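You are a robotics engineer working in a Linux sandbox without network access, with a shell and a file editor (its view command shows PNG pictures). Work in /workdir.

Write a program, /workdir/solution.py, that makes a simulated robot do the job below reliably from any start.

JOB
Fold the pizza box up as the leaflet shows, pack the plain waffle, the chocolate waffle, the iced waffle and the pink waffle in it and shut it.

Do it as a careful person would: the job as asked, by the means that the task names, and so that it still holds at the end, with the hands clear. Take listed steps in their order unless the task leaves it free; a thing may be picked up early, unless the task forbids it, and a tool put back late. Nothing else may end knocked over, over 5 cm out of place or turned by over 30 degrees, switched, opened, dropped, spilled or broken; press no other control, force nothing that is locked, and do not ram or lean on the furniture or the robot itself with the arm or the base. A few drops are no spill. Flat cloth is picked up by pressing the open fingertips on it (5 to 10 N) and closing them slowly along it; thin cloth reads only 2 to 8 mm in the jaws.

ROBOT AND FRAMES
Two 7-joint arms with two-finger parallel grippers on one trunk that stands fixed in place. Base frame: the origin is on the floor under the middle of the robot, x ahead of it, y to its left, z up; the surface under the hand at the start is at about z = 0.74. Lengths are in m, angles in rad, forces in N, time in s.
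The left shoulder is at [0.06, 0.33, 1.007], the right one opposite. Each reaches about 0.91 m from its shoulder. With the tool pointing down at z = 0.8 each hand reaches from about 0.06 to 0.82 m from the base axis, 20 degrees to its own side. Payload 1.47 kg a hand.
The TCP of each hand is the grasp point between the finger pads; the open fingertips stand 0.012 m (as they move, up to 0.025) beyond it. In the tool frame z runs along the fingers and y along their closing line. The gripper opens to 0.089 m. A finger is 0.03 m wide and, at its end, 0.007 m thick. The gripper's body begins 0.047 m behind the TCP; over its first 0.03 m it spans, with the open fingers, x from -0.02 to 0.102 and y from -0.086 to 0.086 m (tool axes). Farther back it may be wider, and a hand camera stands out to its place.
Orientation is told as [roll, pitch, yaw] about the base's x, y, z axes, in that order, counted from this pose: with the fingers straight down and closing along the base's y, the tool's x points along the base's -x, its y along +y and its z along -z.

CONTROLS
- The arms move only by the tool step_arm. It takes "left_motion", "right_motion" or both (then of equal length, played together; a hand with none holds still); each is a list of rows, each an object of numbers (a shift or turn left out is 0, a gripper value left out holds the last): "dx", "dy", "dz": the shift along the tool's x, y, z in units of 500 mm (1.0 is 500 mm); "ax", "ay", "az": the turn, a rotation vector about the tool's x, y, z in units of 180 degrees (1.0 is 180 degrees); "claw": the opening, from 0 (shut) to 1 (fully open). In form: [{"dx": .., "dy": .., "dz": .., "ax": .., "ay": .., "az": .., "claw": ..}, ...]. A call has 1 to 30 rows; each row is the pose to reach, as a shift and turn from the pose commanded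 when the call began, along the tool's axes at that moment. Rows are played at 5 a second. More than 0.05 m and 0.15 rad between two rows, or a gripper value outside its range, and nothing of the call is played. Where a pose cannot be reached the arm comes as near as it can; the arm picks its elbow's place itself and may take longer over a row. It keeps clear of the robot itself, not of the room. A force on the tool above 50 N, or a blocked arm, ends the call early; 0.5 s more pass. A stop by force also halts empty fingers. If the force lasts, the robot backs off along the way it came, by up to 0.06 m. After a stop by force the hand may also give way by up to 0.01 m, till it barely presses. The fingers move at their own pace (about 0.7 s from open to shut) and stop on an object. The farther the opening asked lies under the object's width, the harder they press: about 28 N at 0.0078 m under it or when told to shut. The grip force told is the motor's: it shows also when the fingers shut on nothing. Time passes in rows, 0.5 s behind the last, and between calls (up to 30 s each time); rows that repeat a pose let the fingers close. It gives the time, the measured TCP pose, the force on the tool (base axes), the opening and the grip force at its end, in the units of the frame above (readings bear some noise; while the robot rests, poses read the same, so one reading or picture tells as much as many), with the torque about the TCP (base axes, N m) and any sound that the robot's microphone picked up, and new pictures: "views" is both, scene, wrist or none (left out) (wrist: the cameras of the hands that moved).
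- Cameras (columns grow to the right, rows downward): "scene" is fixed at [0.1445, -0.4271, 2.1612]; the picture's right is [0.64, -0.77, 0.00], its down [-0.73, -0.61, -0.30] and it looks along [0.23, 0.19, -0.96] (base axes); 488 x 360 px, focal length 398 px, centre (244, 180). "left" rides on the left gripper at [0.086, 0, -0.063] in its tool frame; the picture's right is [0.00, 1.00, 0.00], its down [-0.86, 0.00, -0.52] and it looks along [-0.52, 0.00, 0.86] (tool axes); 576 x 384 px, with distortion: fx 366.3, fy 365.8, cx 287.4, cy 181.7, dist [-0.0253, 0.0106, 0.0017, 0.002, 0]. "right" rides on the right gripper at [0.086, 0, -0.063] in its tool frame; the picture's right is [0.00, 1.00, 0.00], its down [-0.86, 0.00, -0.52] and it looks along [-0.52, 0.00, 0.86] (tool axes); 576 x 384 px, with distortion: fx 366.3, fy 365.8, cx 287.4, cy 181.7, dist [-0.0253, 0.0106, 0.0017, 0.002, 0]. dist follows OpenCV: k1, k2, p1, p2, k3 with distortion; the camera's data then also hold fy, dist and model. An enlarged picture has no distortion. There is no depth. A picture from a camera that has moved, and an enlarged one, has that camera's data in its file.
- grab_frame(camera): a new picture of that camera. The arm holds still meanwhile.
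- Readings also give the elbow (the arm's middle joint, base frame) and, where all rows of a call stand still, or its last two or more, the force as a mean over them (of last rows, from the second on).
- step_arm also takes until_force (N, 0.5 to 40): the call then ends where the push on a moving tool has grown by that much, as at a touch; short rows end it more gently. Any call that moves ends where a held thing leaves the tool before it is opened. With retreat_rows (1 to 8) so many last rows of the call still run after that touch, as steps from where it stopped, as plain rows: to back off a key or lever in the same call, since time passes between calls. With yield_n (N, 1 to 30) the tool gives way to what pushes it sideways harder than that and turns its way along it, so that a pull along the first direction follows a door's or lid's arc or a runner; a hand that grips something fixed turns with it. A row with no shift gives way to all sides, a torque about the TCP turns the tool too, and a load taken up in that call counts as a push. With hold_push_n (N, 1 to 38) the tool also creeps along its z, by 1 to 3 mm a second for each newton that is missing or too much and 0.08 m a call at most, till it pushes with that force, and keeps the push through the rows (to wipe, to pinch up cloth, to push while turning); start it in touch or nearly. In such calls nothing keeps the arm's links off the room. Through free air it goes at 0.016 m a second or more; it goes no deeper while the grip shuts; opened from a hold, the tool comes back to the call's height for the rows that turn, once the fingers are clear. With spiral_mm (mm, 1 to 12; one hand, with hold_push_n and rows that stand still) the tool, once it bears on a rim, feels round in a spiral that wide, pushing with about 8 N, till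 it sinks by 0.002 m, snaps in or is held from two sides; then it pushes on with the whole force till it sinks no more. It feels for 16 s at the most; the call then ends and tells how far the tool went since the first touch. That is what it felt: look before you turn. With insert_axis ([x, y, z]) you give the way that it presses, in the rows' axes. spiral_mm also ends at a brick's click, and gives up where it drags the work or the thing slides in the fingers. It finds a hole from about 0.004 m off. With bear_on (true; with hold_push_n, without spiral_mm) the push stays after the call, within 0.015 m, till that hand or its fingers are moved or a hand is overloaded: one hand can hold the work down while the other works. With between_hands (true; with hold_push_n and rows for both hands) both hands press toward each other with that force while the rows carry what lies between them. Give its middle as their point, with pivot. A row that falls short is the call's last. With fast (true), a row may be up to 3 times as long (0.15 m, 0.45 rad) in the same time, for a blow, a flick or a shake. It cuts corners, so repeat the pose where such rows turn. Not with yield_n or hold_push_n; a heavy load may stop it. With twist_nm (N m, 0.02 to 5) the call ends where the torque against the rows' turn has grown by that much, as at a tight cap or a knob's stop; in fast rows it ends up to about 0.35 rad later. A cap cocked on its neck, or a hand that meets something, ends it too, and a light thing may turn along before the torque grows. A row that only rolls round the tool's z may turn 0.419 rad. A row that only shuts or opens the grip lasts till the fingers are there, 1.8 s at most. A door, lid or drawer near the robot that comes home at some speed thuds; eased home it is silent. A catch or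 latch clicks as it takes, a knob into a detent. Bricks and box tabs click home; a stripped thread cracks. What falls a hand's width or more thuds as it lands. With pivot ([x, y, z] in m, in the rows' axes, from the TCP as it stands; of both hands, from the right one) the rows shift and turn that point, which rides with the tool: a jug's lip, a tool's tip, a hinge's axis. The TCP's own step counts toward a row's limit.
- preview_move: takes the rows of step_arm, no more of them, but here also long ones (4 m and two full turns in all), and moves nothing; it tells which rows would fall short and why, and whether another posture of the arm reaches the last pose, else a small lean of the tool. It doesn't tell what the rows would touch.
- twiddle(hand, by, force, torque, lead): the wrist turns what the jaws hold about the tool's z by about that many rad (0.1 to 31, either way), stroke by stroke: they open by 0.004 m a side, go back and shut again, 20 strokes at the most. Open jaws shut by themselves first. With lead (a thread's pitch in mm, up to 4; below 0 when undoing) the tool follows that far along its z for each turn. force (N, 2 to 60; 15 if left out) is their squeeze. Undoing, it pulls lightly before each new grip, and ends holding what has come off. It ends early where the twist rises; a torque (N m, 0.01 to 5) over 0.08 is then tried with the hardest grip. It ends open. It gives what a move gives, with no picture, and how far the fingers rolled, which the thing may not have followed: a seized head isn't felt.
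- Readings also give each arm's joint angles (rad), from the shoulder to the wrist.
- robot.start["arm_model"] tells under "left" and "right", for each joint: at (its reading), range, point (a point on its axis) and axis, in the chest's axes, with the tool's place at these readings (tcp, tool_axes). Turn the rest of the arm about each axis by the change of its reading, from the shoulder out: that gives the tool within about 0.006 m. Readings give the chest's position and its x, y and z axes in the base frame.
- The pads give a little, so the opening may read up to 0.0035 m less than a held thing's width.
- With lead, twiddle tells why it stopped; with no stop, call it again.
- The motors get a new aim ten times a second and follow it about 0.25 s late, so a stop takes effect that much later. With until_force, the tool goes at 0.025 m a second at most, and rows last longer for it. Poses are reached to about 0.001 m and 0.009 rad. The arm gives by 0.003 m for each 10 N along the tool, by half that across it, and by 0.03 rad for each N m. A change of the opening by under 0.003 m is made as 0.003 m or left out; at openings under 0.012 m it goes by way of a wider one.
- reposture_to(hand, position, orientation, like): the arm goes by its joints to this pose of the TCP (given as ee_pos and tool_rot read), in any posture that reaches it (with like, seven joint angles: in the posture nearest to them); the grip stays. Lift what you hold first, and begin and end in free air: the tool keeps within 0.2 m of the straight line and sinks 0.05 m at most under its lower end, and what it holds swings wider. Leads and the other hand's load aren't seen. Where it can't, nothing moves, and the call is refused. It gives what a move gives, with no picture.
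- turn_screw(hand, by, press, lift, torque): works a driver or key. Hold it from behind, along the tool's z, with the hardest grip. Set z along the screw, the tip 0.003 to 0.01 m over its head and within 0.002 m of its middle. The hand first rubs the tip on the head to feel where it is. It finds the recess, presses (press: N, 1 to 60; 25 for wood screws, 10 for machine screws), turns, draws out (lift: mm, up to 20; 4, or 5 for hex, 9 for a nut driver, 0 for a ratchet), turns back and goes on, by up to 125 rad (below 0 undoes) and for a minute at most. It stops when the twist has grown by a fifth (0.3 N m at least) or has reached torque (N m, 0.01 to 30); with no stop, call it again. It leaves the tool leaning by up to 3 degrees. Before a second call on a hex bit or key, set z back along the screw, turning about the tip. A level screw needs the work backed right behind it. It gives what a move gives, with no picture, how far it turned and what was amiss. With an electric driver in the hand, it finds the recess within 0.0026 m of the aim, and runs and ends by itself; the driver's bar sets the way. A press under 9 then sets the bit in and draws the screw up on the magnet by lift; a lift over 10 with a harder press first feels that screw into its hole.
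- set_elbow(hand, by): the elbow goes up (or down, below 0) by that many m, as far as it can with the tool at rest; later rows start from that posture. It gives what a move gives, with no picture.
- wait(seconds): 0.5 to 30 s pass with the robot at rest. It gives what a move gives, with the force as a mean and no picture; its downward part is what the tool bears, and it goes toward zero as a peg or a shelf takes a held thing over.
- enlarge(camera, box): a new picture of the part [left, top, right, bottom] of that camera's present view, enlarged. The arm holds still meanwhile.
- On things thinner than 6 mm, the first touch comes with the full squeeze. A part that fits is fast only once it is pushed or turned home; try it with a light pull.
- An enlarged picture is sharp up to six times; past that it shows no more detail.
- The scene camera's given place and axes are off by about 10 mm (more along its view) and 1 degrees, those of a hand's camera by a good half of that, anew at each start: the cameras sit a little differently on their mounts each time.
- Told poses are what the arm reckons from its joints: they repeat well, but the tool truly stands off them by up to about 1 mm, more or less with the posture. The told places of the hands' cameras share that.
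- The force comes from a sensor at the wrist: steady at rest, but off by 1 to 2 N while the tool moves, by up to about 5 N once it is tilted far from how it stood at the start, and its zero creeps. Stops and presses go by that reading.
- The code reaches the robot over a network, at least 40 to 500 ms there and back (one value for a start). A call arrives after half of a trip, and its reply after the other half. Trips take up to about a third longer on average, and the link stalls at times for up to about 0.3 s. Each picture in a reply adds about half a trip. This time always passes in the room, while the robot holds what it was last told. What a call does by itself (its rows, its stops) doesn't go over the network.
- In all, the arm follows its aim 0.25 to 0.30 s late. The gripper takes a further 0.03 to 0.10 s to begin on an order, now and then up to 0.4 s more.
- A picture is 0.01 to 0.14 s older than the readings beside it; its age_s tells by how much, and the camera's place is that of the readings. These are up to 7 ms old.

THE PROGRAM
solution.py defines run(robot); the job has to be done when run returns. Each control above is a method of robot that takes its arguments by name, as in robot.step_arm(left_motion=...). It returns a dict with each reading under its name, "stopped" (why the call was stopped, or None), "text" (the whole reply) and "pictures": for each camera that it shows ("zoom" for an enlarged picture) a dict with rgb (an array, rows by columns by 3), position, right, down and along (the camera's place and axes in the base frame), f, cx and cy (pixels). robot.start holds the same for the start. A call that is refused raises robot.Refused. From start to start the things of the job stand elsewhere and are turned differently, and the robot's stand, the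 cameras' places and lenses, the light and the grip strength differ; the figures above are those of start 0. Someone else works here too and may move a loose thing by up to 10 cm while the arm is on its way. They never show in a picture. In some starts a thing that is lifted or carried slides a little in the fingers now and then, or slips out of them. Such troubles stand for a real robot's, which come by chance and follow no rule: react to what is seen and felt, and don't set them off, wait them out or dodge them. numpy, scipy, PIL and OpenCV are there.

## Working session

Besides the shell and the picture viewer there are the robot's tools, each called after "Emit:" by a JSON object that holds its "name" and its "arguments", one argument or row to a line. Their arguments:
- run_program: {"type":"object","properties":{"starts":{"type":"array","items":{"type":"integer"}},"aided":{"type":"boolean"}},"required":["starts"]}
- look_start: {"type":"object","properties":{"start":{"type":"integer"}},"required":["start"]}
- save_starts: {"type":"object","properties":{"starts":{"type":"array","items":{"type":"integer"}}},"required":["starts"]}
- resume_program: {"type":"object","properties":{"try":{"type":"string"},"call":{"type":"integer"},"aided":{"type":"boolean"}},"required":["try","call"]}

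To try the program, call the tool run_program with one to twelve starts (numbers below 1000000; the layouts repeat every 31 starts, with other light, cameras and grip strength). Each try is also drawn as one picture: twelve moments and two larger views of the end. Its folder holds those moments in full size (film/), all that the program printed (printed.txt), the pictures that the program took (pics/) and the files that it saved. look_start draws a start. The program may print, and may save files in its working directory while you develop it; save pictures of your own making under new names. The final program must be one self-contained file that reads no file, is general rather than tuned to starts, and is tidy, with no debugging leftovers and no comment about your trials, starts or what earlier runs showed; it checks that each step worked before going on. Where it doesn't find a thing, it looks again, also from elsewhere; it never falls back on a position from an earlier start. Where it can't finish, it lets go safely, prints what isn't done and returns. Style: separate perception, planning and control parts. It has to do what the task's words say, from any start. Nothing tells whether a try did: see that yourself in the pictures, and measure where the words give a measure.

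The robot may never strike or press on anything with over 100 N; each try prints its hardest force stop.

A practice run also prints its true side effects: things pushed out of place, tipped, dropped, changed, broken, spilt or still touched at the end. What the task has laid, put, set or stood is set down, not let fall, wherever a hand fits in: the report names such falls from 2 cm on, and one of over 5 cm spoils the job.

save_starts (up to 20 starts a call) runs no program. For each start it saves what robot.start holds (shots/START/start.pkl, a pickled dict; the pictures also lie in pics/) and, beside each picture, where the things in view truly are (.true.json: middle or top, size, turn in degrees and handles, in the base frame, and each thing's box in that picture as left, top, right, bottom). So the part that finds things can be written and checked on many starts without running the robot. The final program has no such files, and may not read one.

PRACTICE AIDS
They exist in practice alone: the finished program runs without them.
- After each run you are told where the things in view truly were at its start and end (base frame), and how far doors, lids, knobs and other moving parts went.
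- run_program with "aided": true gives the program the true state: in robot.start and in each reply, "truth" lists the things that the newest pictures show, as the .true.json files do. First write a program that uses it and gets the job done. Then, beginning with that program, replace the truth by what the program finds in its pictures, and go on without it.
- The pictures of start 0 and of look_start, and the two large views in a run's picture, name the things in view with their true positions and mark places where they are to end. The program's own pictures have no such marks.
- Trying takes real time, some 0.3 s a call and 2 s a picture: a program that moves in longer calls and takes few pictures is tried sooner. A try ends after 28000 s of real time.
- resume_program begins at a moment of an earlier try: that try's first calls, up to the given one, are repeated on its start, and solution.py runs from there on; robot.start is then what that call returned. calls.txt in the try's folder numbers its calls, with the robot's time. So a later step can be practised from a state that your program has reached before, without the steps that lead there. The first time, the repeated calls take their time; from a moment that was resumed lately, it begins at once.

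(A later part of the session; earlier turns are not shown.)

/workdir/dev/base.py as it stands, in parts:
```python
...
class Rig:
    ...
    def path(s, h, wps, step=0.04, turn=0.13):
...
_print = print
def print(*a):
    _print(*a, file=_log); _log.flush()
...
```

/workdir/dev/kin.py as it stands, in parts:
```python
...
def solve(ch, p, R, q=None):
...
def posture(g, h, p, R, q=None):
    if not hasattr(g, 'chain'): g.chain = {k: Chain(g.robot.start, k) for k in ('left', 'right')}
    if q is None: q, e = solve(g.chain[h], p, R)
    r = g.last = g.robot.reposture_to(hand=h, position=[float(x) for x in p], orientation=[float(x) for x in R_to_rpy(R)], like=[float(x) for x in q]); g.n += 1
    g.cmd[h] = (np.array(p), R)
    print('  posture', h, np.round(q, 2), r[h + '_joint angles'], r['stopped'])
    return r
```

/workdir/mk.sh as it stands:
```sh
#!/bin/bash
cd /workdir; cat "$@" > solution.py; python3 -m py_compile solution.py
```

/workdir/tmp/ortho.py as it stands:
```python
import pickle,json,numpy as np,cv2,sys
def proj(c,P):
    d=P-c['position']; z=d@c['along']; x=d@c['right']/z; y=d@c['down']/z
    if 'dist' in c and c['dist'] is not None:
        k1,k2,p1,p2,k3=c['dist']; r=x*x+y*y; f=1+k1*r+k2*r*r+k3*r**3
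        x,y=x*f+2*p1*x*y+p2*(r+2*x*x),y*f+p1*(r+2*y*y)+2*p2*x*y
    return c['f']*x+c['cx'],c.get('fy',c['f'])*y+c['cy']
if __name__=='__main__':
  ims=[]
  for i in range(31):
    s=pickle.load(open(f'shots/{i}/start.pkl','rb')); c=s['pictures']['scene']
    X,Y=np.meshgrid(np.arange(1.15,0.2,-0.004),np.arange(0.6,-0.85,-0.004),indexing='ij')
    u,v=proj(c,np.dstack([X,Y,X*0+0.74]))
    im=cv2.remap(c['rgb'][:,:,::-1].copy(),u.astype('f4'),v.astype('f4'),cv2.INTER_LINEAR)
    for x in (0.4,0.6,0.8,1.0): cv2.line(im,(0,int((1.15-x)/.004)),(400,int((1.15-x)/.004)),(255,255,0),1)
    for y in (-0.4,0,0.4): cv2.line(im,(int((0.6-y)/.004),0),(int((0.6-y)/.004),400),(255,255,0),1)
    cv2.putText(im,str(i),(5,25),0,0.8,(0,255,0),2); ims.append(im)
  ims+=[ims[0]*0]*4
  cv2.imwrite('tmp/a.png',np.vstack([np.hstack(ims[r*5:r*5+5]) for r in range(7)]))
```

View /workdir/tmp/a.png

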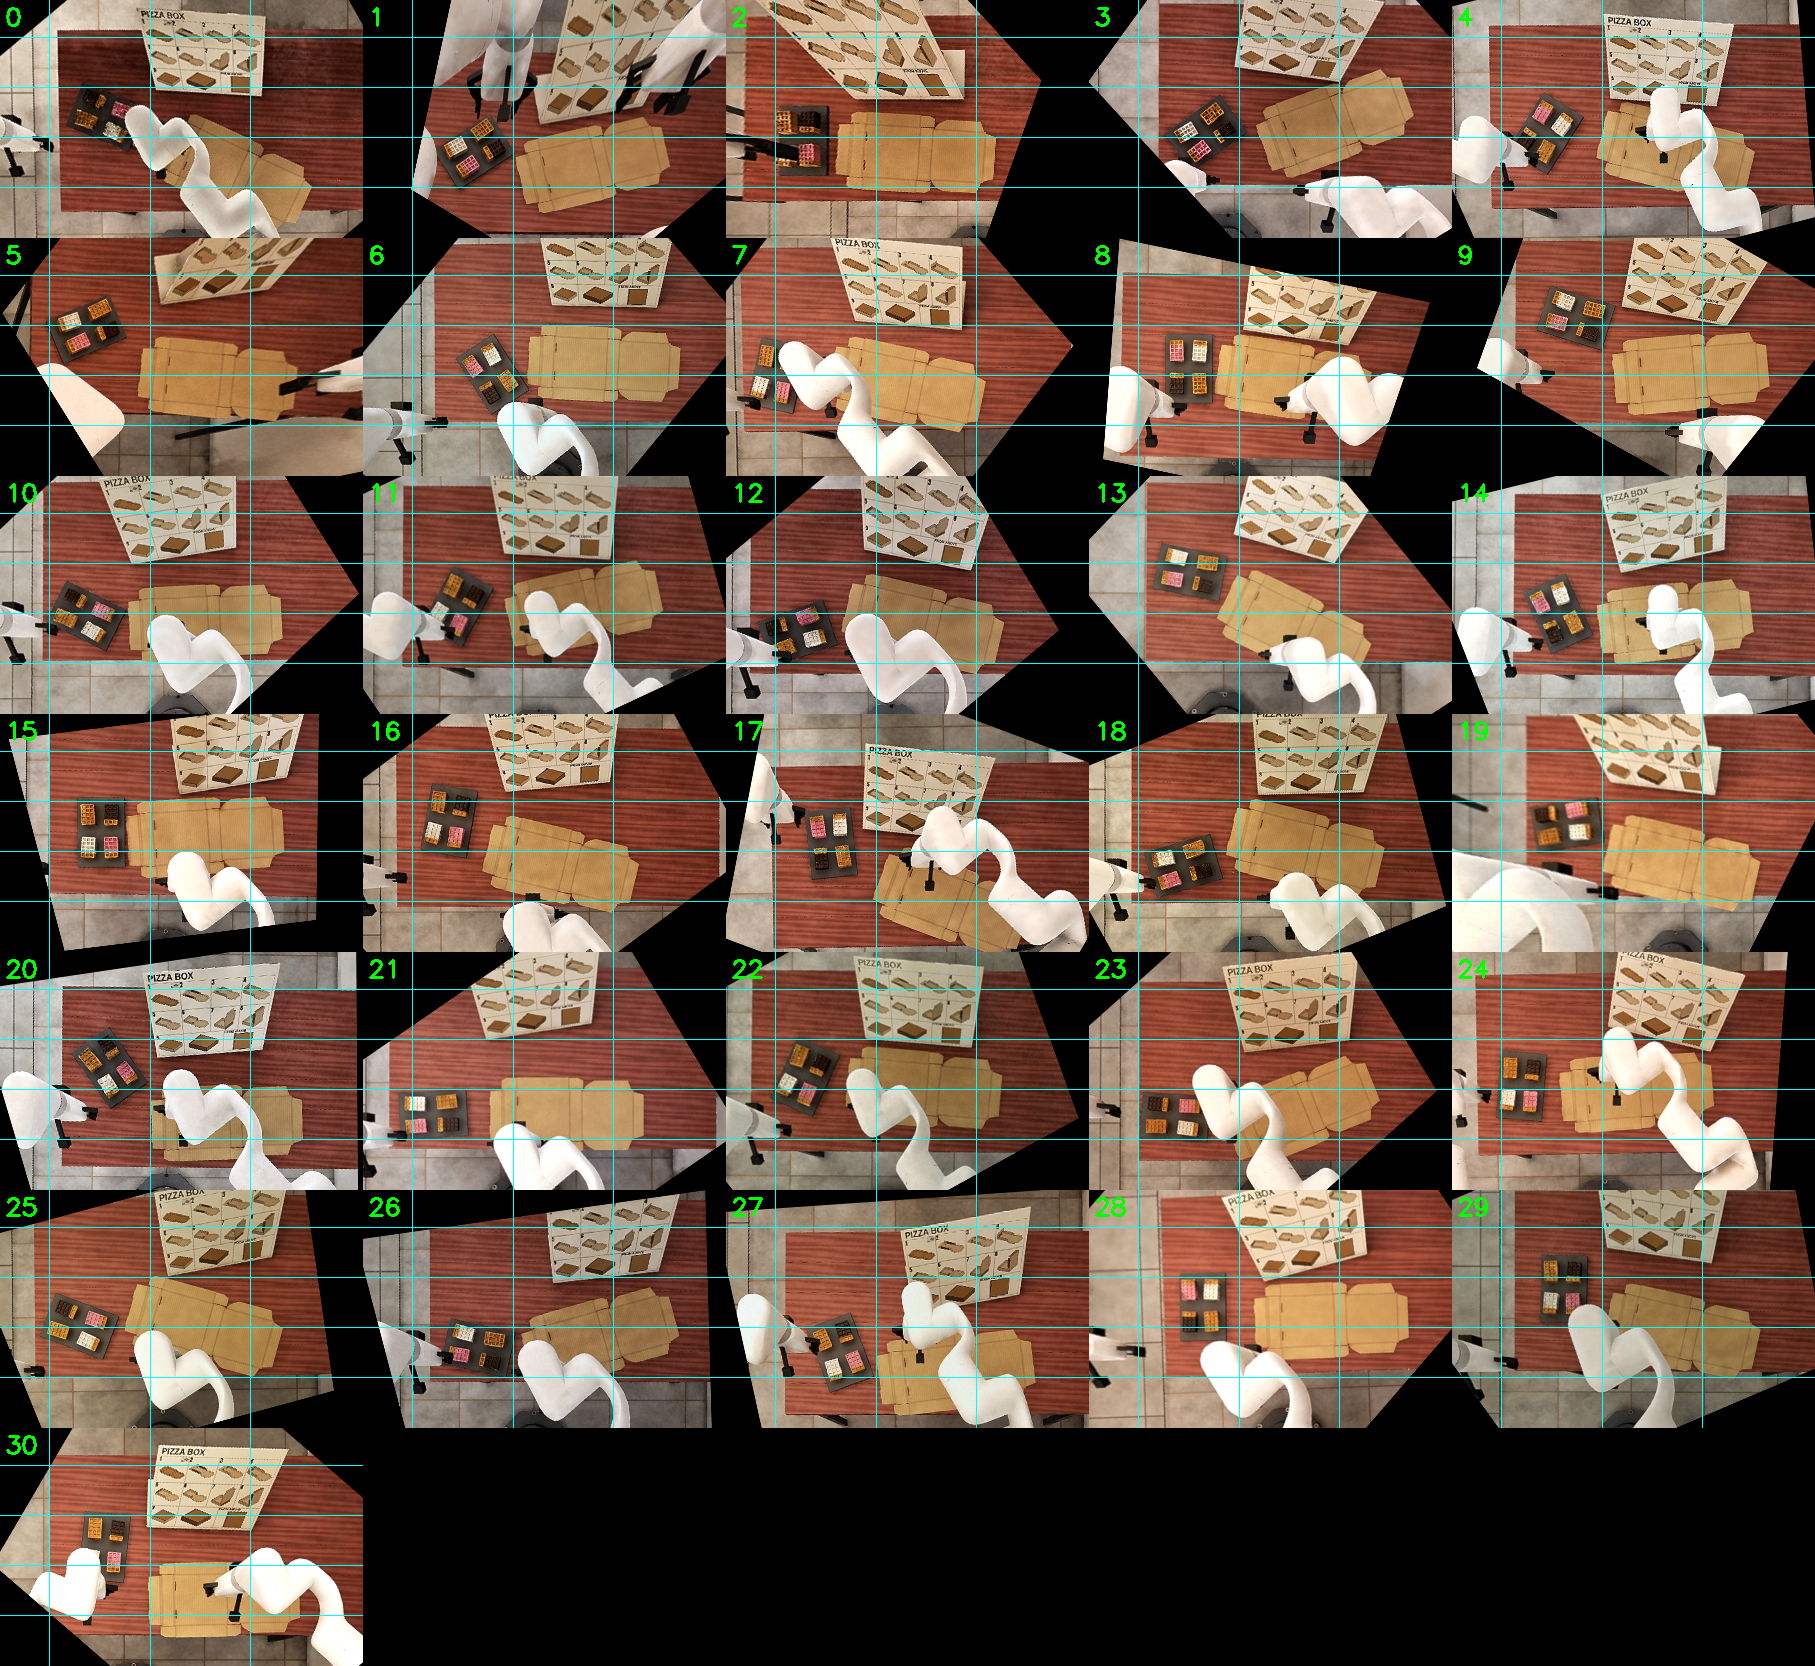

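```bash
cd /workdir && python3 - <<'E'
import json,numpy as np,pickle
np.set_printoptions(precision=2,suppress=True,linewidth=220)
for i in range(31):
    s=pickle.load(open(f'shots/{i}/start.pkl','rb'))
    print(i, *[np.array(s[h+k]) for h in ('left','right') for k in ('_ee_pos','_tool_rot')], np.array(s['left_joint angles']), np.array(s['right_joint angles']))
print(s.keys()); print({k:v for k,v in s['pictures']['left'].items() if k!='rgb'}); print({k:v for k,v in s['pictures']['scene'].items() if k!='rgb'}); print(s['arm_model']['left']); print(s['chest position'], s['chest axes'])
E
```

```text
0 [0.44 0.24 1.08] [0. 0. 0.] [ 0.44 -0.15  1.03] [-0.  0.  0.] [ 1.13 -0.44 -0.73  2.03 -0.29  1.46 -2.65] [ 1.45 -0.35 -0.88  2.06 -0.28  1.32 -2.46]
1 [0.45 0.13 0.99] [ 0. -0. -0.] [ 0.41 -0.22  1.05] [ 0. -0.  0.] [ 0.7  -0.13 -0.21  2.1  -0.03  1.16 -2.63] [ 1.36 -0.63 -0.79  2.16 -0.43  1.47 -2.42]
2 [0.4  0.35 1.05] [-0. -0. -0.] [ 0.46 -0.08  1.01] [0. 0. 0.] [-1.09 -0.7   0.74  2.22  0.46  1.49  2.62] [ 0.5  -0.03  0.07  1.94  0.    1.23 -2.58]
3 [0.44 0.15 1.05] [0. 0. 0.] [ 0.41 -0.22  1.03] [ 0. -0. -0.] [ 0.7  -0.21 -0.23  2.02 -0.05  1.32 -2.65] [ 1.37 -0.63 -0.82  2.21 -0.45  1.41 -2.41]
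4 [0.42 0.19 1.01] [0. 0. 0.] [ 0.51 -0.27  0.98] [ 0. -0.  0.] [ 0.67 -0.3  -0.27  2.21 -0.08  1.23 -2.69] [ 1.51 -0.26 -1.28  2.07 -0.28  1.17 -2.79]
5 [0.31 0.64 1.07] [-0.  0.  0.] [ 0.44 -0.13  1.04] [0. 0. 0.] [-0.31 -0.31 -0.5   2.02 -0.15  1.4   2.38] [ 0.97 -0.19 -0.45  2.   -0.08  1.31 -2.6 ]
6 [0.43 0.18 1.05] [0. 0. 0.] [ 0.44 -0.16  1.02] [ 0.  0. -0.] [ 0.68 -0.29 -0.26  2.1  -0.08  1.33 -2.69] [ 1.45 -0.36 -0.89  2.1  -0.29  1.28 -2.46]
7 [0.41 0.3  1.04] [ 0.  0. -0.] [ 0.46 -0.01  1.03] [-0.  0.  0.] [ 1.12 -0.67 -0.77  2.21 -0.45  1.46 -2.62] [ 0.47  0.13  0.22  1.69 -0.03  1.32 -2.44]
8 [0.41 0.21 1.02] [0. 0. 0.] [ 0.43 -0.18  1.05] [ 0. -0. -0.] [ 0.66 -0.38 -0.29  2.25 -0.11  1.27 -2.72] [ 1.46 -0.48 -0.86  2.06 -0.36  1.41 -2.42]
9 [0.56 0.23 0.97] [ 0. -0.  0.] [ 0.4  -0.23  1.08] [0. 0. 0.] [ 2.14 -0.66 -1.62  1.81 -0.68  1.35 -2.46] [ 1.37 -0.64 -0.77  2.09 -0.43  1.55 -2.42]
10 [0.5 0.3 1. ] [0. 0. 0.] [ 0.44 -0.14  1.01] [0. 0. 0.] [ 1.35 -0.34 -1.14  2.07 -0.33  1.23 -2.8 ] [ 1.46 -0.3  -0.89  2.09 -0.24  1.25 -2.48]
11 [0.42 0.19 1.05] [0. 0. 0.] [ 0.43 -0.17  1.04] [ 0.  0. -0.] [ 0.68 -0.31 -0.26  2.11 -0.08  1.33 -2.69] [ 1.44 -0.44 -0.85  2.08 -0.33  1.37 -2.44]
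12 [0.39 0.26 1.07] [0. 0. 0.] [ 0.39 -0.05  1.07] [0. 0. 0.] [ 1.42 -0.84 -0.79  2.18 -0.56  1.62 -2.34] [ 0.63 -0.16  0.07  1.92  0.01  1.39 -2.44]
13 [0.34 0.62 1.08] [0. 0. 0.] [ 0.44 -0.13  0.99] [0. 0. 0.] [-0.95 -0.27  0.13  2.    0.04  1.41  2.32] [ 0.82 -0.15 -0.33  2.13 -0.05  1.16 -2.62]
14 [0.42 0.18 1.05] [ 0.  0. -0.] [ 0.5  -0.25  0.99] [ 0.  0. -0.] [ 0.68 -0.3  -0.26  2.09 -0.08  1.35 -2.69] [ 1.39 -0.2  -1.14  2.06 -0.19  1.18 -2.81]
15 [0.47 0.29 1.04] [ 0.  0. -0.] [ 0.44 -0.15  1.  ] [0. 0. 0.] [ 1.26 -0.46 -0.98  2.05 -0.38  1.37 -2.72] [ 1.46 -0.31 -0.91  2.14 -0.26  1.2  -2.47]
16 [0.47 0.32 1.  ] [ 0. -0.  0.] [ 0.37 -0.13  1.08] [0. 0. 0.] [ 1.29 -0.54 -1.07  2.15 -0.49  1.29 -2.72] [ 1.06 -0.42 -0.39  2.1  -0.15  1.44 -2.42]
17 [0.59 0.29 1.01] [ 0. -0.  0.] [ 0.43 -0.16  1.04] [0. 0. 0.] [ 2.11 -0.59 -1.7   1.68 -0.6   1.41 -2.65] [ 1.45 -0.39 -0.87  2.08 -0.3   1.34 -2.45]
18 [0.47 0.26 0.99] [-0. -0.  0.] [ 0.42 -0.2   1.04] [-0.  0.  0.] [ 1.51 -0.56 -1.12  2.16 -0.53  1.29 -2.53] [ 1.4  -0.54 -0.84  2.15 -0.4   1.39 -2.42]
19 [0.5  0.2  0.99] [-0. -0. -0.] [ 0.4  -0.24  1.08] [ 0. -0. -0.] [ 1.87 -0.5  -1.35  2.   -0.5   1.29 -2.45] [ 1.34 -0.68 -0.75  2.11 -0.44  1.56 -2.42]
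20 [0.43 0.17 1.  ] [0. 0. 0.] [ 0.44 -0.15  1.  ] [0. 0. 0.] [ 0.68 -0.26 -0.25  2.2  -0.07  1.2  -2.68] [ 1.45 -0.34 -0.9   2.14 -0.28  1.23 -2.46]
21 [0.41 0.34 1.05] [ 0. -0.  0.] [ 0.39 -0.05  1.06] [ 0.  0. -0.] [ 1.15 -0.76 -0.83  2.18 -0.54  1.54 -2.64] [ 0.64 -0.15  0.07  1.95  0.01  1.35 -2.44]
22 [0.39 0.25 1.08] [0. 0. 0.] [ 0.46 -0.07  1.04] [0. 0. 0.] [ 1.04 -0.6  -0.58  2.15 -0.32  1.52 -2.58] [ 0.5  -0.01  0.09  1.83  0.    1.32 -2.56]
23 [0.45 0.35 1.02] [0. 0. 0.] [ 0.46 -0.06  1.01] [ 0.  0. -0.] [-1.   -0.43  0.8   2.16  0.32  1.31  2.81] [ 0.51  0.02  0.09  1.9  -0.    1.22 -2.54]
24 [0.48 0.41 1.02] [ 0.  0. -0.] [ 0.53 -0.05  1.04] [ 0.  0. -0.] [-0.39 -0.18  0.18  2.07  0.03  1.25  2.91] [ 0.16  0.27  0.45  1.53 -0.12  1.38 -2.52]
25 [0.43 0.32 1.04] [-0.  0.  0.] [ 0.46 -0.08  1.03] [0. 0. 0.] [ 0.94 -0.53 -0.72  2.18 -0.34  1.39 -2.79] [ 0.47 -0.04  0.09  1.91  0.01  1.28 -2.58]
26 [0.42 0.2  1.03] [0. 0. 0.] [ 0.37 -0.14  1.08] [0. 0. 0.] [ 0.67 -0.35 -0.28  2.19 -0.1   1.3  -2.71] [ 1.05 -0.44 -0.38  2.1  -0.16  1.45 -2.43]
27 [0.43 0.18 1.03] [0. 0. 0.] [ 0.48 -0.2   0.98] [0. 0. 0.] [ 0.68 -0.29 -0.26  2.15 -0.07  1.27 -2.68] [ 1.32 -0.2  -0.95  2.12 -0.18  1.15 -2.69]
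28 [0.49 0.25 0.98] [ 0. -0.  0.] [ 0.42 -0.19  1.01] [0. 0. 0.] [ 1.4  -0.29 -1.11  2.12 -0.29  1.17 -2.72] [ 1.41 -0.52 -0.87  2.21 -0.41  1.3  -2.42]
29 [0.41 0.22 1.04] [0. 0. 0.] [ 0.44 -0.14  1.05] [0. 0. 0.] [ 0.66 -0.4  -0.29  2.21 -0.11  1.32 -2.72] [ 0.97 -0.2  -0.46  1.98 -0.09  1.34 -2.6 ]
30 [0.4  0.23 1.08] [ 0.  0. -0.] [ 0.42 -0.2   1.04] [ 0. -0.  0.] [ 0.63 -0.43 -0.27  2.12 -0.11  1.44 -2.74] [ 1.42 -0.55 -0.85  2.14 -0.41  1.4  -2.41]
dict_keys(['stopped', 'text', 'time_s', 'left_ee_pos', 'left_tool_rot', 'left_ft_force', 'left_ft_torque', 'left_opening', 'left_grasp_force', 'left_joint angles', 'left_elbow', 'right_ee_pos', 'right_tool_rot', 'right_ft_force', 'right_ft_torque', 'right_opening', 'right_grasp_force', 'right_joint angles', 'right_elbow', 'chest position', 'chest axes', 'pictures', 'arm_model'])
{'position': array([0.32, 0.23, 1.14]), 'right': array([0., 1., 0.]), 'down': array([ 0.85, -0.  ,  0.52]), 'along': array([ 0.52, -0.  , -0.85]), 'f': 366.3, 'cx': 287.4, 'cy': 181.7, 'fy': 365.8, 'dist': array([-0.03,  0.01,  0.  ,  0.  ,  0.  ]), 'model': 'radial', 'age_s': 0.023}
{'position': array([0.16, 0.19, 2.09]), 'right': array([-0.65, -0.76,  0.  ]), 'down': array([-0.7 ,  0.61, -0.38]), 'along': array([ 0.28, -0.25, -0.93]), 'f': 494.5, 'cx': 244.0, 'cy': 180.0, 'age_s': 0.116}
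{'at': [0.63425, -0.42795, -0.27018, 2.11796, -0.1124, 1.43798, -2.74156], 'range': [[-3.05433, 3.05433], [-2.02458, 2.05949], [-3.05433, 3.05433], [-0.05236, 3.15905], [-3.05433, 3.05433], [-1.65806, 3.10669], [-3.05433, 3.05433]], 'point': [[0.06, 0.33, 0.0], [0.06, 0.33, 0.0], [-0.038, 0.4021, 0.2666], [0.0074, 0.3861, 0.2876], [0.3326, 0.2572, 0.3188], [0.3326, 0.2572, 0.3188], [0.4026, 0.2274, 0.2218]], 'axis': [[0.0, 0.0, -1.0], [0.5926, 0.8055, 0.0], [0.3343, -0.2459, -0.9098], [0.3755, 0.9202, -0.1108], [-0.9122, 0.388, 0.1318], [0.3915, 0.9202, 0.0004], [-0.0008, -0.0001, 1.0]], 'slides': [False, False, False, False, False, False, False], 'tcp': [0.4027, 0.2274, 0.072], 'tool_axes': [[-1.0, 0.0022, -0.0008], [0.0022, 1.0, 0.0001], [0.0008, 0.0001, -1.0]]}
[0.0001, 0.0001, 1.007] [[1.0, -0.0002, 0.0], [0.0002, 1.0, 0.0], [0.0, 0.0, 1.0]]
```

```bash
cd /workdir && cat > tmp/lay.py <<'E'
import pickle,json,numpy as np,cv2,sys
sys.path.insert(0,'tmp')
from ortho import proj
np.set_printoptions(precision=3,suppress=True,linewidth=220)
def rpy(r):
    from scipy.spatial.transform import Rotation as Rot
    return Rot.from_euler('xyz',r).as_matrix()@np.diag([-1.,1,-1])
for i in range(0,31,3):
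    s=pickle.load(open(f'shots/{i}/start.pkl','rb'))
    for h in ('left','right'):
        c=s['pictures'][h]; R=rpy(s[h+'_tool_rot']); p=np.array(s[h+'_ee_pos'])
        print(i,h,R.T@(c['position']-p),R.T@c['along'],R.T@c['right'],c['f'],c['fy'],c['cx'],c['cy'],c['dist'],c['rgb'].shape,c['model'])
for i in (2,5,13,14,29,30):
    T={}
    for c in ('scene','left','right'):
        for t in json.load(open(f'shots/{i}/pics/000_{c}.true.json'))['things']: T[t['name']]=t
    print(i,[(k,t['centre'][:2],t['yaw']) for k,t in T.items() if 'waffle' in k])
E
python3 tmp/lay.py; ls runs/060_start21 runs/060_start21/pics | head -40; cat runs/060_start21/pics/*left.json | head -c 900
```

```text
0 left [ 0.087  0.001 -0.063] [-0.517  0.     0.856] [-0.001  1.    -0.001] 366.3 365.8 287.4 181.7 [-0.025  0.011  0.002  0.002  0.   ] (384, 576, 3) radial
0 right [ 0.087  0.    -0.064] [-0.516  0.001  0.856] [-0.001  1.    -0.002] 366.3 365.8 287.4 181.7 [-0.025  0.011  0.002  0.002  0.   ] (384, 576, 3) radial
3 left [ 0.086  0.    -0.063] [-0.517  0.     0.856] [-0.     1.    -0.001] 366.3 365.8 287.4 181.7 [-0.025  0.011  0.002  0.002  0.   ] (384, 576, 3) radial
3 right [ 0.086  0.    -0.064] [-0.517  0.001  0.856] [-0.     1.    -0.001] 366.3 365.8 287.4 181.7 [-0.025  0.011  0.002  0.002  0.   ] (384, 576, 3) radial
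6 left [ 0.086  0.001 -0.063] [-0.517 -0.     0.856] [-0.001  1.     0.   ] 366.3 365.8 287.4 181.7 [-0.025  0.011  0.002  0.002  0.   ] (384, 576, 3) radial
6 right [ 0.086  0.001 -0.064] [-0.517  0.     0.856] [-0.001  1.    -0.   ] 366.3 365.8 287.4 181.7 [-0.025  0.011  0.002  0.002  0.   ] (384, 576, 3) radial
9 left [ 0.087  0.    -0.063] [-0.517  0.001  0.856] [ 0.001  1.    -0.001] 366.3 365.8 287.4 181.7 [-0.025  0.011  0.002  0.002  0.   ] (384, 576, 3) radial
9 right [ 0.087  0.001 -0.064] [-0.518  0.002  0.856] [ 0.001  1.    -0.002] 366.3 365.8 287.4 181.7 [-0.025  0.011  0.002  0.002  0.   ] (384, 576, 3) radial
12 left [ 0.086 -0.001 -0.063] [-0.518 -0.001  0.855] [0.    1.    0.001] 366.3 365.8 287.4 181.7 [-0.025  0.011  0.002  0.002  0.   ] (384, 576, 3) radial
12 right [ 0.086 -0.001 -0.063] [-0.518  0.     0.855] [0.002 1.    0.001] 366.3 365.8 287.4 181.7 [-0.025  0.011  0.002  0.002  0.   ] (384, 576, 3) radial
15 left [ 0.085 -0.    -0.063] [-0.518  0.002  0.856] [ 0.     1.    -0.002] 366.3 365.8 287.4 181.7 [-0.025  0.011  0.002  0.002  0.   ] (384, 576, 3) radial
15 right [ 0.086 -0.    -0.064] [-0.517  0.002  0.856] [-0.001  1.    -0.003] 366.3 365.8 287.4 181.7 [-0.025  0.011  0.002  0.002  0.   ] (384, 576, 3) radial
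18 left [ 0.086  0.001 -0.064] [-0.516  0.001  0.857] [-0.     1.    -0.001] 366.3 365.8 287.4 181.7 [-0.025  0.011  0.002  0.002  0.   ] (384, 576, 3) radial
18 right [ 0.086  0.001 -0.064] [-0.517 -0.     0.856] [-0.  1.  0.] 366.3 365.8 287.4 181.7 [-0.025  0.011  0.002  0.002  0.   ] (384, 576, 3) radial
21 left [ 0.086 -0.    -0.063] [-0.517  0.001  0.856] [ 0.002  1.    -0.   ] 366.3 365.8 287.4 181.7 [-0.025  0.011  0.002  0.002  0.   ] (384, 576, 3) radial
21 right [ 0.085 -0.    -0.064] [-0.517  0.002  0.856] [ 0.001  1.    -0.001] 366.3 365.8 287.4 181.7 [-0.025  0.011  0.002  0.002  0.   ] (384, 576, 3) radial
24 left [ 0.087  0.    -0.063] [-0.518  0.001  0.855] [-0.     1.    -0.001] 366.3 365.8 287.4 181.7 [-0.025  0.011  0.002  0.002  0.   ] (384, 576, 3) radial
24 right [ 0.087  0.001 -0.064] [-0.517  0.001  0.856] [ 0.     1.    -0.001] 366.3 365.8 287.4 181.7 [-0.025  0.011  0.002  0.002  0.   ] (384, 576, 3) radial
27 left [ 0.086 -0.001 -0.064] [-0.517  0.     0.856] [-0.001  1.    -0.001] 366.3 365.8 287.4 181.7 [-0.025  0.011  0.002  0.002  0.   ] (384, 576, 3) radial
27 right [ 0.087 -0.    -0.064] [-0.517  0.001  0.856] [-0.001  1.    -0.001] 366.3 365.8 287.4 181.7 [-0.025  0.011  0.002  0.002  0.   ] (384, 576, 3) radial
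30 left [ 0.087  0.001 -0.063] [-0.519  0.001  0.855] [ 0.001  1.    -0.001] 366.3 365.8 287.4 181.7 [-0.025  0.011  0.002  0.002  0.   ] (384, 576, 3) radial
30 right [ 0.087  0.001 -0.063] [-0.518  0.001  0.855] [-0.     1.    -0.001] 366.3 365.8 287.4 181.7 [-0.025  0.011  0.002  0.002  0.   ] (384, 576, 3) radial
2 [('plain waffle', [0.663, 0.303], 93.0), ('chocolate waffle', [0.663, 0.215], 88.0), ('iced waffle', [0.538, 0.303], 86.0), ('pink waffle', [0.538, 0.215], 92.0)]
5 [('plain waffle', [0.86, 0.246], 26.0), ('chocolate waffle', [0.779, 0.211], 21.0), ('iced waffle', [0.81, 0.361], 19.0), ('pink waffle', [0.73, 0.326], 25.0)]
13 [('plain waffle', [0.808, 0.105], -8.0), ('chocolate waffle', [0.721, 0.121], -13.0), ('iced waffle', [0.831, 0.228], -15.0), ('pink waffle', [0.745, 0.244], -9.0)]
14 [('plain waffle', [0.57, 0.103], -62.0), ('chocolate waffle', [0.533, 0.183], -67.0), ('iced waffle', [0.684, 0.156], -69.0), ('pink waffle', [0.647, 0.236], -63.0)]
29 [('plain waffle', [0.807, 0.191], 92.0), ('chocolate waffle', [0.805, 0.103], 87.0), ('iced waffle', [0.682, 0.194], 85.0), ('pink waffle', [0.68, 0.106], 91.0)]
30 [('plain waffle', [0.736, 0.215], 87.0), ('chocolate waffle', [0.726, 0.127], 82.0), ('iced waffle', [0.611, 0.228], 80.0), ('pink waffle', [0.602, 0.141], 86.0)]
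runs/060_start21:
calls.txt
film
film.png
log.txt
pics
printed.txt
rec.pkl
solution.py

runs/060_start21/pics:
299_scene.json
299_scene.png
300_scene.json
300_scene.png
302_scene.json
302_scene.png
304_scene.json
304_scene.png
306_scene.json
306_scene.png
308_scene.json
308_scene.png
311_scene.json
311_scene.png
314_scene.json
314_scene.png
315_left.json
315_left.png
315_right.json
315_right.png
315_scene.json
315_scene.png
318_scene.json
318_scene.png
320_scene.json
320_scene.png
322_scene.json
322_scene.png
324_scene.json
{"position": [0.5872, 0.0758, 0.8867], "right": [0.019, -0.9743, 0.2247], "down": [-0.8597, 0.0988, 0.5011], "along": [-0.5105, -0.2028, -0.8357], "f": 366.3, "cx": 287.4, "cy": 181.7, "fy": 365.8, "dist": [-0.0253, 0.0106, 0.0017, 0.002, 0], "model": "radial", "age_s": 0.038}
```

```bash
mkdir -p /workdir/src && cd /workdir && cat > src/a_geometry.py <<'E'
"""Folds the pizza box as its leaflet shows, packs the four waffles in it and shuts it.

Lengths are in mm and angles in degrees, except where the robot itself is addressed.
The box's frame lies on the table under the middle of its base: v points to the front wall,
u across it (away from the robot). The parts: geometry, perception, planning, control, job.
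"""
import itertools
from dataclasses import dataclass, field, replace

import cv2
import numpy as np
from scipy import ndimage
from scipy.optimize import least_squares
from scipy.spatial.transform import Rotation

# ======================================================================== geometry

U, V, UP = np.eye(3)
ZERO = np.zeros(3)
TABLE_Z = 740.0
HANDS = ("left", "right")
OTHER = {"left": "right", "right": "left"}
SIDE = {"left": 1, "right": -1}
FULL_GAP = 88.8
FINGERS_DOWN = np.diag([-1.0, 1.0, -1.0])


class Trouble(Exception):
    """A step did not go as it should."""


def vec(*values):
    return np.array(values, float)


def unit(vector):
    return np.asarray(vector, float) / np.linalg.norm(vector)


def heading(angle):
    """The plane unit vector at that angle."""
    return vec(np.cos(np.radians(angle)), np.sin(np.radians(angle)))


def angle_of(vector):
    return np.degrees(np.arctan2(vector[1], vector[0]))


def wrap(angle, period=360.0):
    return (angle + period / 2) % period - period / 2


def turn_by(rotation_vector):
    return Rotation.from_rotvec(rotation_vector, degrees=True).as_matrix()


def turn_of(matrix):
    return Rotation.from_matrix(matrix).as_rotvec(degrees=True)


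def tool_axes(along, camera_side):
    """Axes of a tool whose fingers point `along` and whose camera stands out to `camera_side`."""
    z = unit(along)
    x = unit(camera_side - z * (camera_side @ z))
    return np.column_stack([x, np.cross(z, x), z])


def leaning(lean, toward, camera_side):
    """Axes of a downward tool whose body leans by `lean` to the level direction `toward`."""
    return tool_axes(-UP - np.tan(np.radians(lean)) * toward, camera_side)


def fingertip(gap):
    """How far the fingertips stand beyond the tool's centre point at that opening."""
    return np.sqrt(55.0 ** 2 - (gap / 2 - 9.0) ** 2) - 29.3


@dataclass(frozen=True)
class Way:
    """A hand's aim: the tool's point `tip` (tool axes) is at `point` and bears `force` (N) there."""
    point: np.ndarray
    axes: np.ndarray
    tip: np.ndarray = field(default_factory=ZERO.copy)
    gap: float = 0.0
    force: np.ndarray = field(default_factory=ZERO.copy)

    @property
    def tcp(self):
        return self.point - self.axes @ self.tip

    def but(self, **changes):
        return replace(self, **changes)

    def shifted(self, shift):
        return self.but(point=self.point + shift)

    def lifted(self, height):
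        return self.but(point=self.point + UP * height, force=ZERO)

    def about(self, tip):
        return self.but(point=self.point + self.axes @ (tip - self.tip), tip=tip)

    def toward(self, goal, share):
        here = self.about(goal.tip)
        return Way(here.point + (goal.point - here.point) * share,
                   here.axes @ turn_by(turn_of(here.axes.T @ goal.axes) * share), goal.tip,
                   here.gap + (goal.gap - here.gap) * share, here.force + (goal.force - here.force) * share)


@dataclass(frozen=True)
class Frame:
    """A place and a turn on the table."""
    x: float
    y: float
    turn: float

    @property
    def origin(self):
        return vec(self.x, self.y, TABLE_Z)

    @property
    def axes(self):
        cos, sin = heading(self.turn)
        return np.array([[cos, -sin, 0], [sin, cos, 0], [0, 0, 1]])

    def outer(self, points):
        return points @ self.axes.T + self.origin

    def inner(self, points):
        return (points - self.origin) @ self.axes

    def carry(self, way):
        """The same way, told in the robot's frame."""
        return way.but(point=self.outer(way.point), axes=self.axes @ way.axes, force=self.axes @ way.force)

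    def nudged(self, x, y, turn):
        return Frame(self.x + x, self.y + y, self.turn + turn)

    def apart(self, other):
        """The distance and the angle between two frames."""
        return np.hypot(self.x - other.x, self.y - other.y), abs(wrap(self.turn - other.turn))


E
cat > src/e_control.py <<'E'
# ========================================================================= control

class Chain:
    """One arm's kinematics (m, rad), for working out how far it gives under a load."""
    JOINT_GIVE = vec(1.0, 0.86, 1.09, 1.29, 1.7, 1.2, 1.2) * 1e-3

    def __init__(self, start, hand):
        model = start["arm_model"][hand]
        chest, origin = np.array(start["chest axes"]).T, np.array(start["chest position"])
        self.zero = np.array(model["at"])
        self.lowest, self.highest = np.array(model["range"]).T
        self.points = np.array(model["point"]) @ chest.T + origin
        self.joint_axes = np.array([unit(axis) for axis in model["axis"]]) @ chest.T
        self.tcp = chest @ model["tcp"] + origin
        self.axes = Rotation.from_matrix(chest @ np.array(model["tool_axes"]).T).as_matrix()

    def forward(self, joints):
        """The tool's place and axes, and the Jacobian."""
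        turns = Rotation.from_rotvec(self.joint_axes * (joints - self.zero)[:, None]).as_matrix()
        turn, shift = np.eye(3), ZERO
        points, axes = np.empty((7, 3)), np.empty((7, 3))
        for i in range(7):
            points[i], axes[i] = turn @ self.points[i] + shift, turn @ self.joint_axes[i]
            turn = turn @ turns[i]
            shift = points[i] - turn @ self.points[i]
        tcp = turn @ self.tcp + shift
        return tcp, turn @ self.axes, np.vstack([np.cross(axes, tcp - points).T, axes.T])

    def inverse(self, way, joints, rounds):
        """Joint angles near `joints` that reach the way, and the error that is left."""
        weights = vec(1, 1, 1, 0.3, 0.3, 0.3)
        for _ in range(rounds):
            tcp, axes, jacobian = self.forward(joints)
            error = weights * np.r_[way.tcp / 1000 - tcp, np.radians(turn_of(way.axes @ axes.T))]
            jacobian = jacobian * weights[:, None]
            change = jacobian.T @ np.linalg.solve(jacobian @ jacobian.T + 1e-4 * np.eye(6), error)
            size = np.abs(change).max()
            joints = np.clip(joints + change * min(1, 0.3 / (size + 1e-9)), self.lowest + 0.02, self.highest - 0.02)
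            if size < 1e-4:
                break
        return joints, np.linalg.norm(error)

    def easy_posture(self, way):
        """A posture for the way with the elbow up and the wrist far from its stops."""
        seeds = [vec(first, 0.2, third, 1.4, 0, 1.2, last) for last in (-2, 0, 2) for first, third in ((0.5, 0), (0, 0.6))]
        found = [self.inverse(way, seed, 60) for seed in seeds]
        return min(found, key=lambda f: 1000 * f[1] + 0.3 * (abs(f[0][2]) + abs(f[0][4])) + 3 * max(0, abs(f[0][6]) - 2.5))[0]

    def aim(self, way, joints):
        """What to command so that the tool, bearing the way's force, ends up on the way."""
        if not way.force.any():
            return way.tcp, way.axes
        jacobian = self.forward(self.inverse(way, joints, 6)[0])[2]
        torque = np.cross(way.axes @ way.tip / 1000, way.force)
        give = jacobian @ (self.JOINT_GIVE * (jacobian.T @ np.r_[way.force, torque]))
        along = way.axes[:, 2]
        shift = give[:3] + 2e-4 * way.force + 1e-4 * along * (along @ way.force)
        return way.tcp - 1000 * shift, turn_by(-np.degrees(give[3:] + 0.029 * torque)) @ way.axes


class Arms:
    """Drives both hands along ways given in the robot's frame."""
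    ROWS_A_CALL = 30
    TURN_A_ROW = 7.8

    def __init__(self, robot):
        self.robot = robot
        self.reading = robot.start
        self.heard = ""
        self.chain = {hand: Chain(robot.start, hand) for hand in HANDS}
        self.way = {hand: self.measured(hand) for hand in HANDS}
        self.sent = {hand: (way.tcp, way.axes) for hand, way in self.way.items()}

    def measured(self, hand):
        axes = Rotation.from_euler("xyz", self.reading[hand + "_tool_rot"]).as_matrix() @ FINGERS_DOWN
        gap = float(np.clip(self.reading[hand + "_opening"] * 1000, 0, FULL_GAP))
        return Way(np.array(self.reading[hand + "_ee_pos"]) * 1000, axes, gap=gap)

    def force(self, hand):
        return np.array(self.reading.get(hand + "_mean force", self.reading[hand + "_ft_force"]))

    def joints(self, hand):
        return np.array(self.reading[hand + "_joint angles"])

    def picture(self, camera):
        return self.robot.grab_frame(camera=camera)["pictures"][camera]

    def wait(self, seconds):
        self.reading = self.robot.wait(seconds=seconds)

    def jump(self, hand, way):
        """Goes by the joints, through free air, into an easy posture."""
        orientation = Rotation.from_matrix(way.axes @ FINGERS_DOWN).as_euler("xyz")
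        self.reading = self.robot.reposture_to(hand=hand, position=(way.tcp / 1000).tolist(), orientation=orientation.tolist(),
                                               like=self.chain[hand].easy_posture(way).tolist())
        if self.reading["stopped"]:
            self._resume_from_here(hand)
            raise Trouble(f"the {hand} arm was stopped on its way")
        self.way[hand] = way.but(gap=self.way[hand].gap)
        self.sent[hand] = way.tcp, way.axes

    def move(self, ways, step=45.0, push=6.0, rest=0, until_force=None):
        """Leads each hand through its list of ways, in rows of at most `step` mm and `push` N.

        With `until_force` it ends at a touch, and tells whether there was one.
        """
        rows = {hand: [] for hand in ways}
        for i in range(max(map(len, ways.values()))):
            legs = {hand: (self.way[hand], route[min(i, len(route) - 1)]) for hand, route in ways.items()}
            count = max(self._row_count(here, goal, step, push) for here, goal in legs.values())
            for hand, (here, goal) in legs.items():
                for k in range(count):
                    way = here.toward(goal, (k + 1) / count)
                    rows[hand].append((*self.chain[hand].aim(way, self.joints(hand)), way.gap))
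                self.way[hand] = goal
        rows = {hand: poses + poses[-1:] * rest for hand, poses in rows.items()}
        self.heard = ""
        while any(rows.values()):
            rows = self._play(rows, until_force)
            if rows is None:
                return True
        return False

    def _row_count(self, here, goal, step, push):
        return int(np.ceil(max(np.linalg.norm(goal.tcp - here.tcp) / step, np.linalg.norm(goal.point - here.about(goal.tip).point) / step,
                               np.linalg.norm(turn_of(here.axes.T @ goal.axes)) / self.TURN_A_ROW,
                               np.linalg.norm(goal.force - here.force) / push, 0.5) - 1e-6))

    def _play(self, rows, until_force):
        """Plays one call's worth of rows; gives those that are left, or None after a wanted touch."""
        now = {hand: poses[:self.ROWS_A_CALL] for hand, poses in rows.items()}
        arguments = {hand + "_motion": [self._row(hand, *pose) for pose in poses] for hand, poses in now.items()}
        if until_force:
            arguments["until_force"] = until_force
        try:
            self.reading = self.robot.step_arm(**arguments)
        except self.robot.Refused as refusal:
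            for hand in rows:
                self.way[hand] = Way(*self.sent[hand], gap=self.way[hand].gap)
            raise Trouble(f"a move was refused: {refusal}") from refusal
        text, stopped = self.reading["text"], self.reading["stopped"]
        self.heard += " ".join(line for line in text.splitlines() if line.startswith("heard"))
        if not stopped and "out of reach" not in text:
            self.sent.update({hand: poses[-1][:2] for hand, poses in now.items()})
            return {hand: poses[self.ROWS_A_CALL:] for hand, poses in rows.items()}
        if stopped and "left the tool" in text:
            return self._rest_of(rows)
        for hand in rows:
            self._resume_from_here(hand)
        if stopped and until_force:
            return None
        raise Trouble(f"a move fell short: {stopped or 'out of reach'}")

    def _row(self, hand, tcp, axes, gap):
        start, start_axes = self.sent[hand]
        values = np.r_[start_axes.T @ (tcp - start) / 500, turn_of(start_axes.T @ axes) / 180, np.clip(gap / FULL_GAP, 0, 1)]
        return dict(zip(("dx", "dy", "dz", "ax", "ay", "az", "claw"), values.tolist()))

    def _rest_of(self, rows):
        """The rows that a call had not yet played when something slid off a finger."""
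        reached = 0
        for hand, poses in rows.items():
            here = self.measured(hand)
            self.sent[hand] = here.tcp, here.axes
            misses = [np.linalg.norm(tcp - here.tcp) + 3 * np.linalg.norm(turn_of(axes.T @ here.axes))
                      for tcp, axes, _ in poses[:self.ROWS_A_CALL]]
            reached = max(reached, int(np.argmin(misses)))
        return {hand: poses[reached:] for hand, poses in rows.items()}

    def _resume_from_here(self, hand):
        here = self.measured(hand)
        self.way[hand] = here.but(gap=self.way[hand].gap)
        self.sent[hand] = here.tcp, here.axes


E
cat > src/x_debug.py <<'E'
import pickle as _pickle
_log = open('log.txt', 'w'); _print = print
def log(*a):
    _print(*a, file=_log); _log.flush()
np.set_printoptions(precision=1, suppress=True, linewidth=200)
def true_frame(r):
    b = [t for t in r['truth'] if t['name'] == 'pizza box'][0]
    return Frame(b['centre'][0] * 1000, b['centre'][1] * 1000, wrap(b['yaw'] - 180))
E
cat > src/t_survey.py <<'E'
EYE = vec(86, 0, -63); EYE_AXES = np.array([[0, 1, 0], [-0.856, 0, -0.517], [-0.517, 0, 0.856]]).T
def viewing(eye, target, top, gap=0.0):
    along = unit(target - eye); down = unit(-top + along * (top @ along))
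    axes = np.column_stack([np.cross(down, along), down, along]) @ EYE_AXES.T
    return Way(eye, turn_by(turn_of(axes)), EYE, gap)
def run(robot):
    arms = Arms(robot); shots = []
    def shot(tag, cam):
        r = robot.grab_frame(camera=cam); shots.append((tag, cam, r['pictures'][cam], r.get('truth'), arms.measured(cam).__dict__ if cam != 'scene' else None)); return r
    try:
        P = {'left': 170, 'right': -340}
        for h in ('right', 'left'): arms.jump(h, viewing(vec(480, P[h], TABLE_Z + 520), vec(400, P[h], TABLE_Z), U))
        arms.move({h: [arms.way[h].but(gap=0)] for h in HANDS}, rest=2)
        for h in HANDS: r = shot('near', h)
        arms.move({h: [viewing(vec(540, P[h], TABLE_Z + 520), vec(720, P[h], TABLE_Z), U)] for h in HANDS}, rest=1)
        for h in HANDS: shot('far', h)
        box = true_frame(r)
        park = {h: viewing(vec(330, SIDE[h] * 620, TABLE_Z + 420), vec(330, SIDE[h] * 620, TABLE_Z), unit(vec(1, SIDE[h], 0))) for h in HANDS}
        arms.move({h: [park[h]] for h in HANDS}, rest=1); shot('flat', 'scene')
        for h in HANDS:
            c = box.outer(vec(0, -40, 0)); sh = vec(60, 330 * SIDE[h], TABLE_Z); d = unit(c - sh)
            back = max(0, np.linalg.norm(c - sh) - 640)
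            for a, hgt, b in ((-60, 380, 0), (0, 330, 100), (60, 400, 0)):
                arms.move({h: [viewing(c - d * (b + back) + UP * hgt, c, turn_by(UP * a) @ d)]}, rest=1); shot('cal', h)
            arms.move({h: [park[h]]})
    except Exception as e:
        import traceback; log(traceback.format_exc()[-600:], arms.reading['text'][-500:])
    log(arms.reading['time_s'])
    _pickle.dump(shots, open('shots.pkl', 'wb'))
E
./mk.sh src/a_geometry.py src/e_control.py src/x_debug.py src/t_survey.py; grep -h "heard" -r runs/04*/log.txt | head -3; grep -h "left the tool" -r runs/*/log.txt | head -2 | cut -c1-500;  grep -h "other arm" -r runs/*/log.txt | head -2 | cut -c1-700
```

```text
  note: ['heard: click, click']
  note: ['stopped in row 3 (left hand): the held thing left the tool; the commanded pose is now the measured one']
  note: ['stopped in row 4 (left hand): the held thing left the tool; the commanded pose is now the measured one']
  note: ['right hand out of reach, approached as far as the arm can: row 6 (row 6: the arm would meet the other arm; short by 0.007 m and 0.0 rad)']
  note: ['stopped in row 18 (left hand): the arm was blocked (hand on the other arm); the commanded pose is now the measured one']
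```

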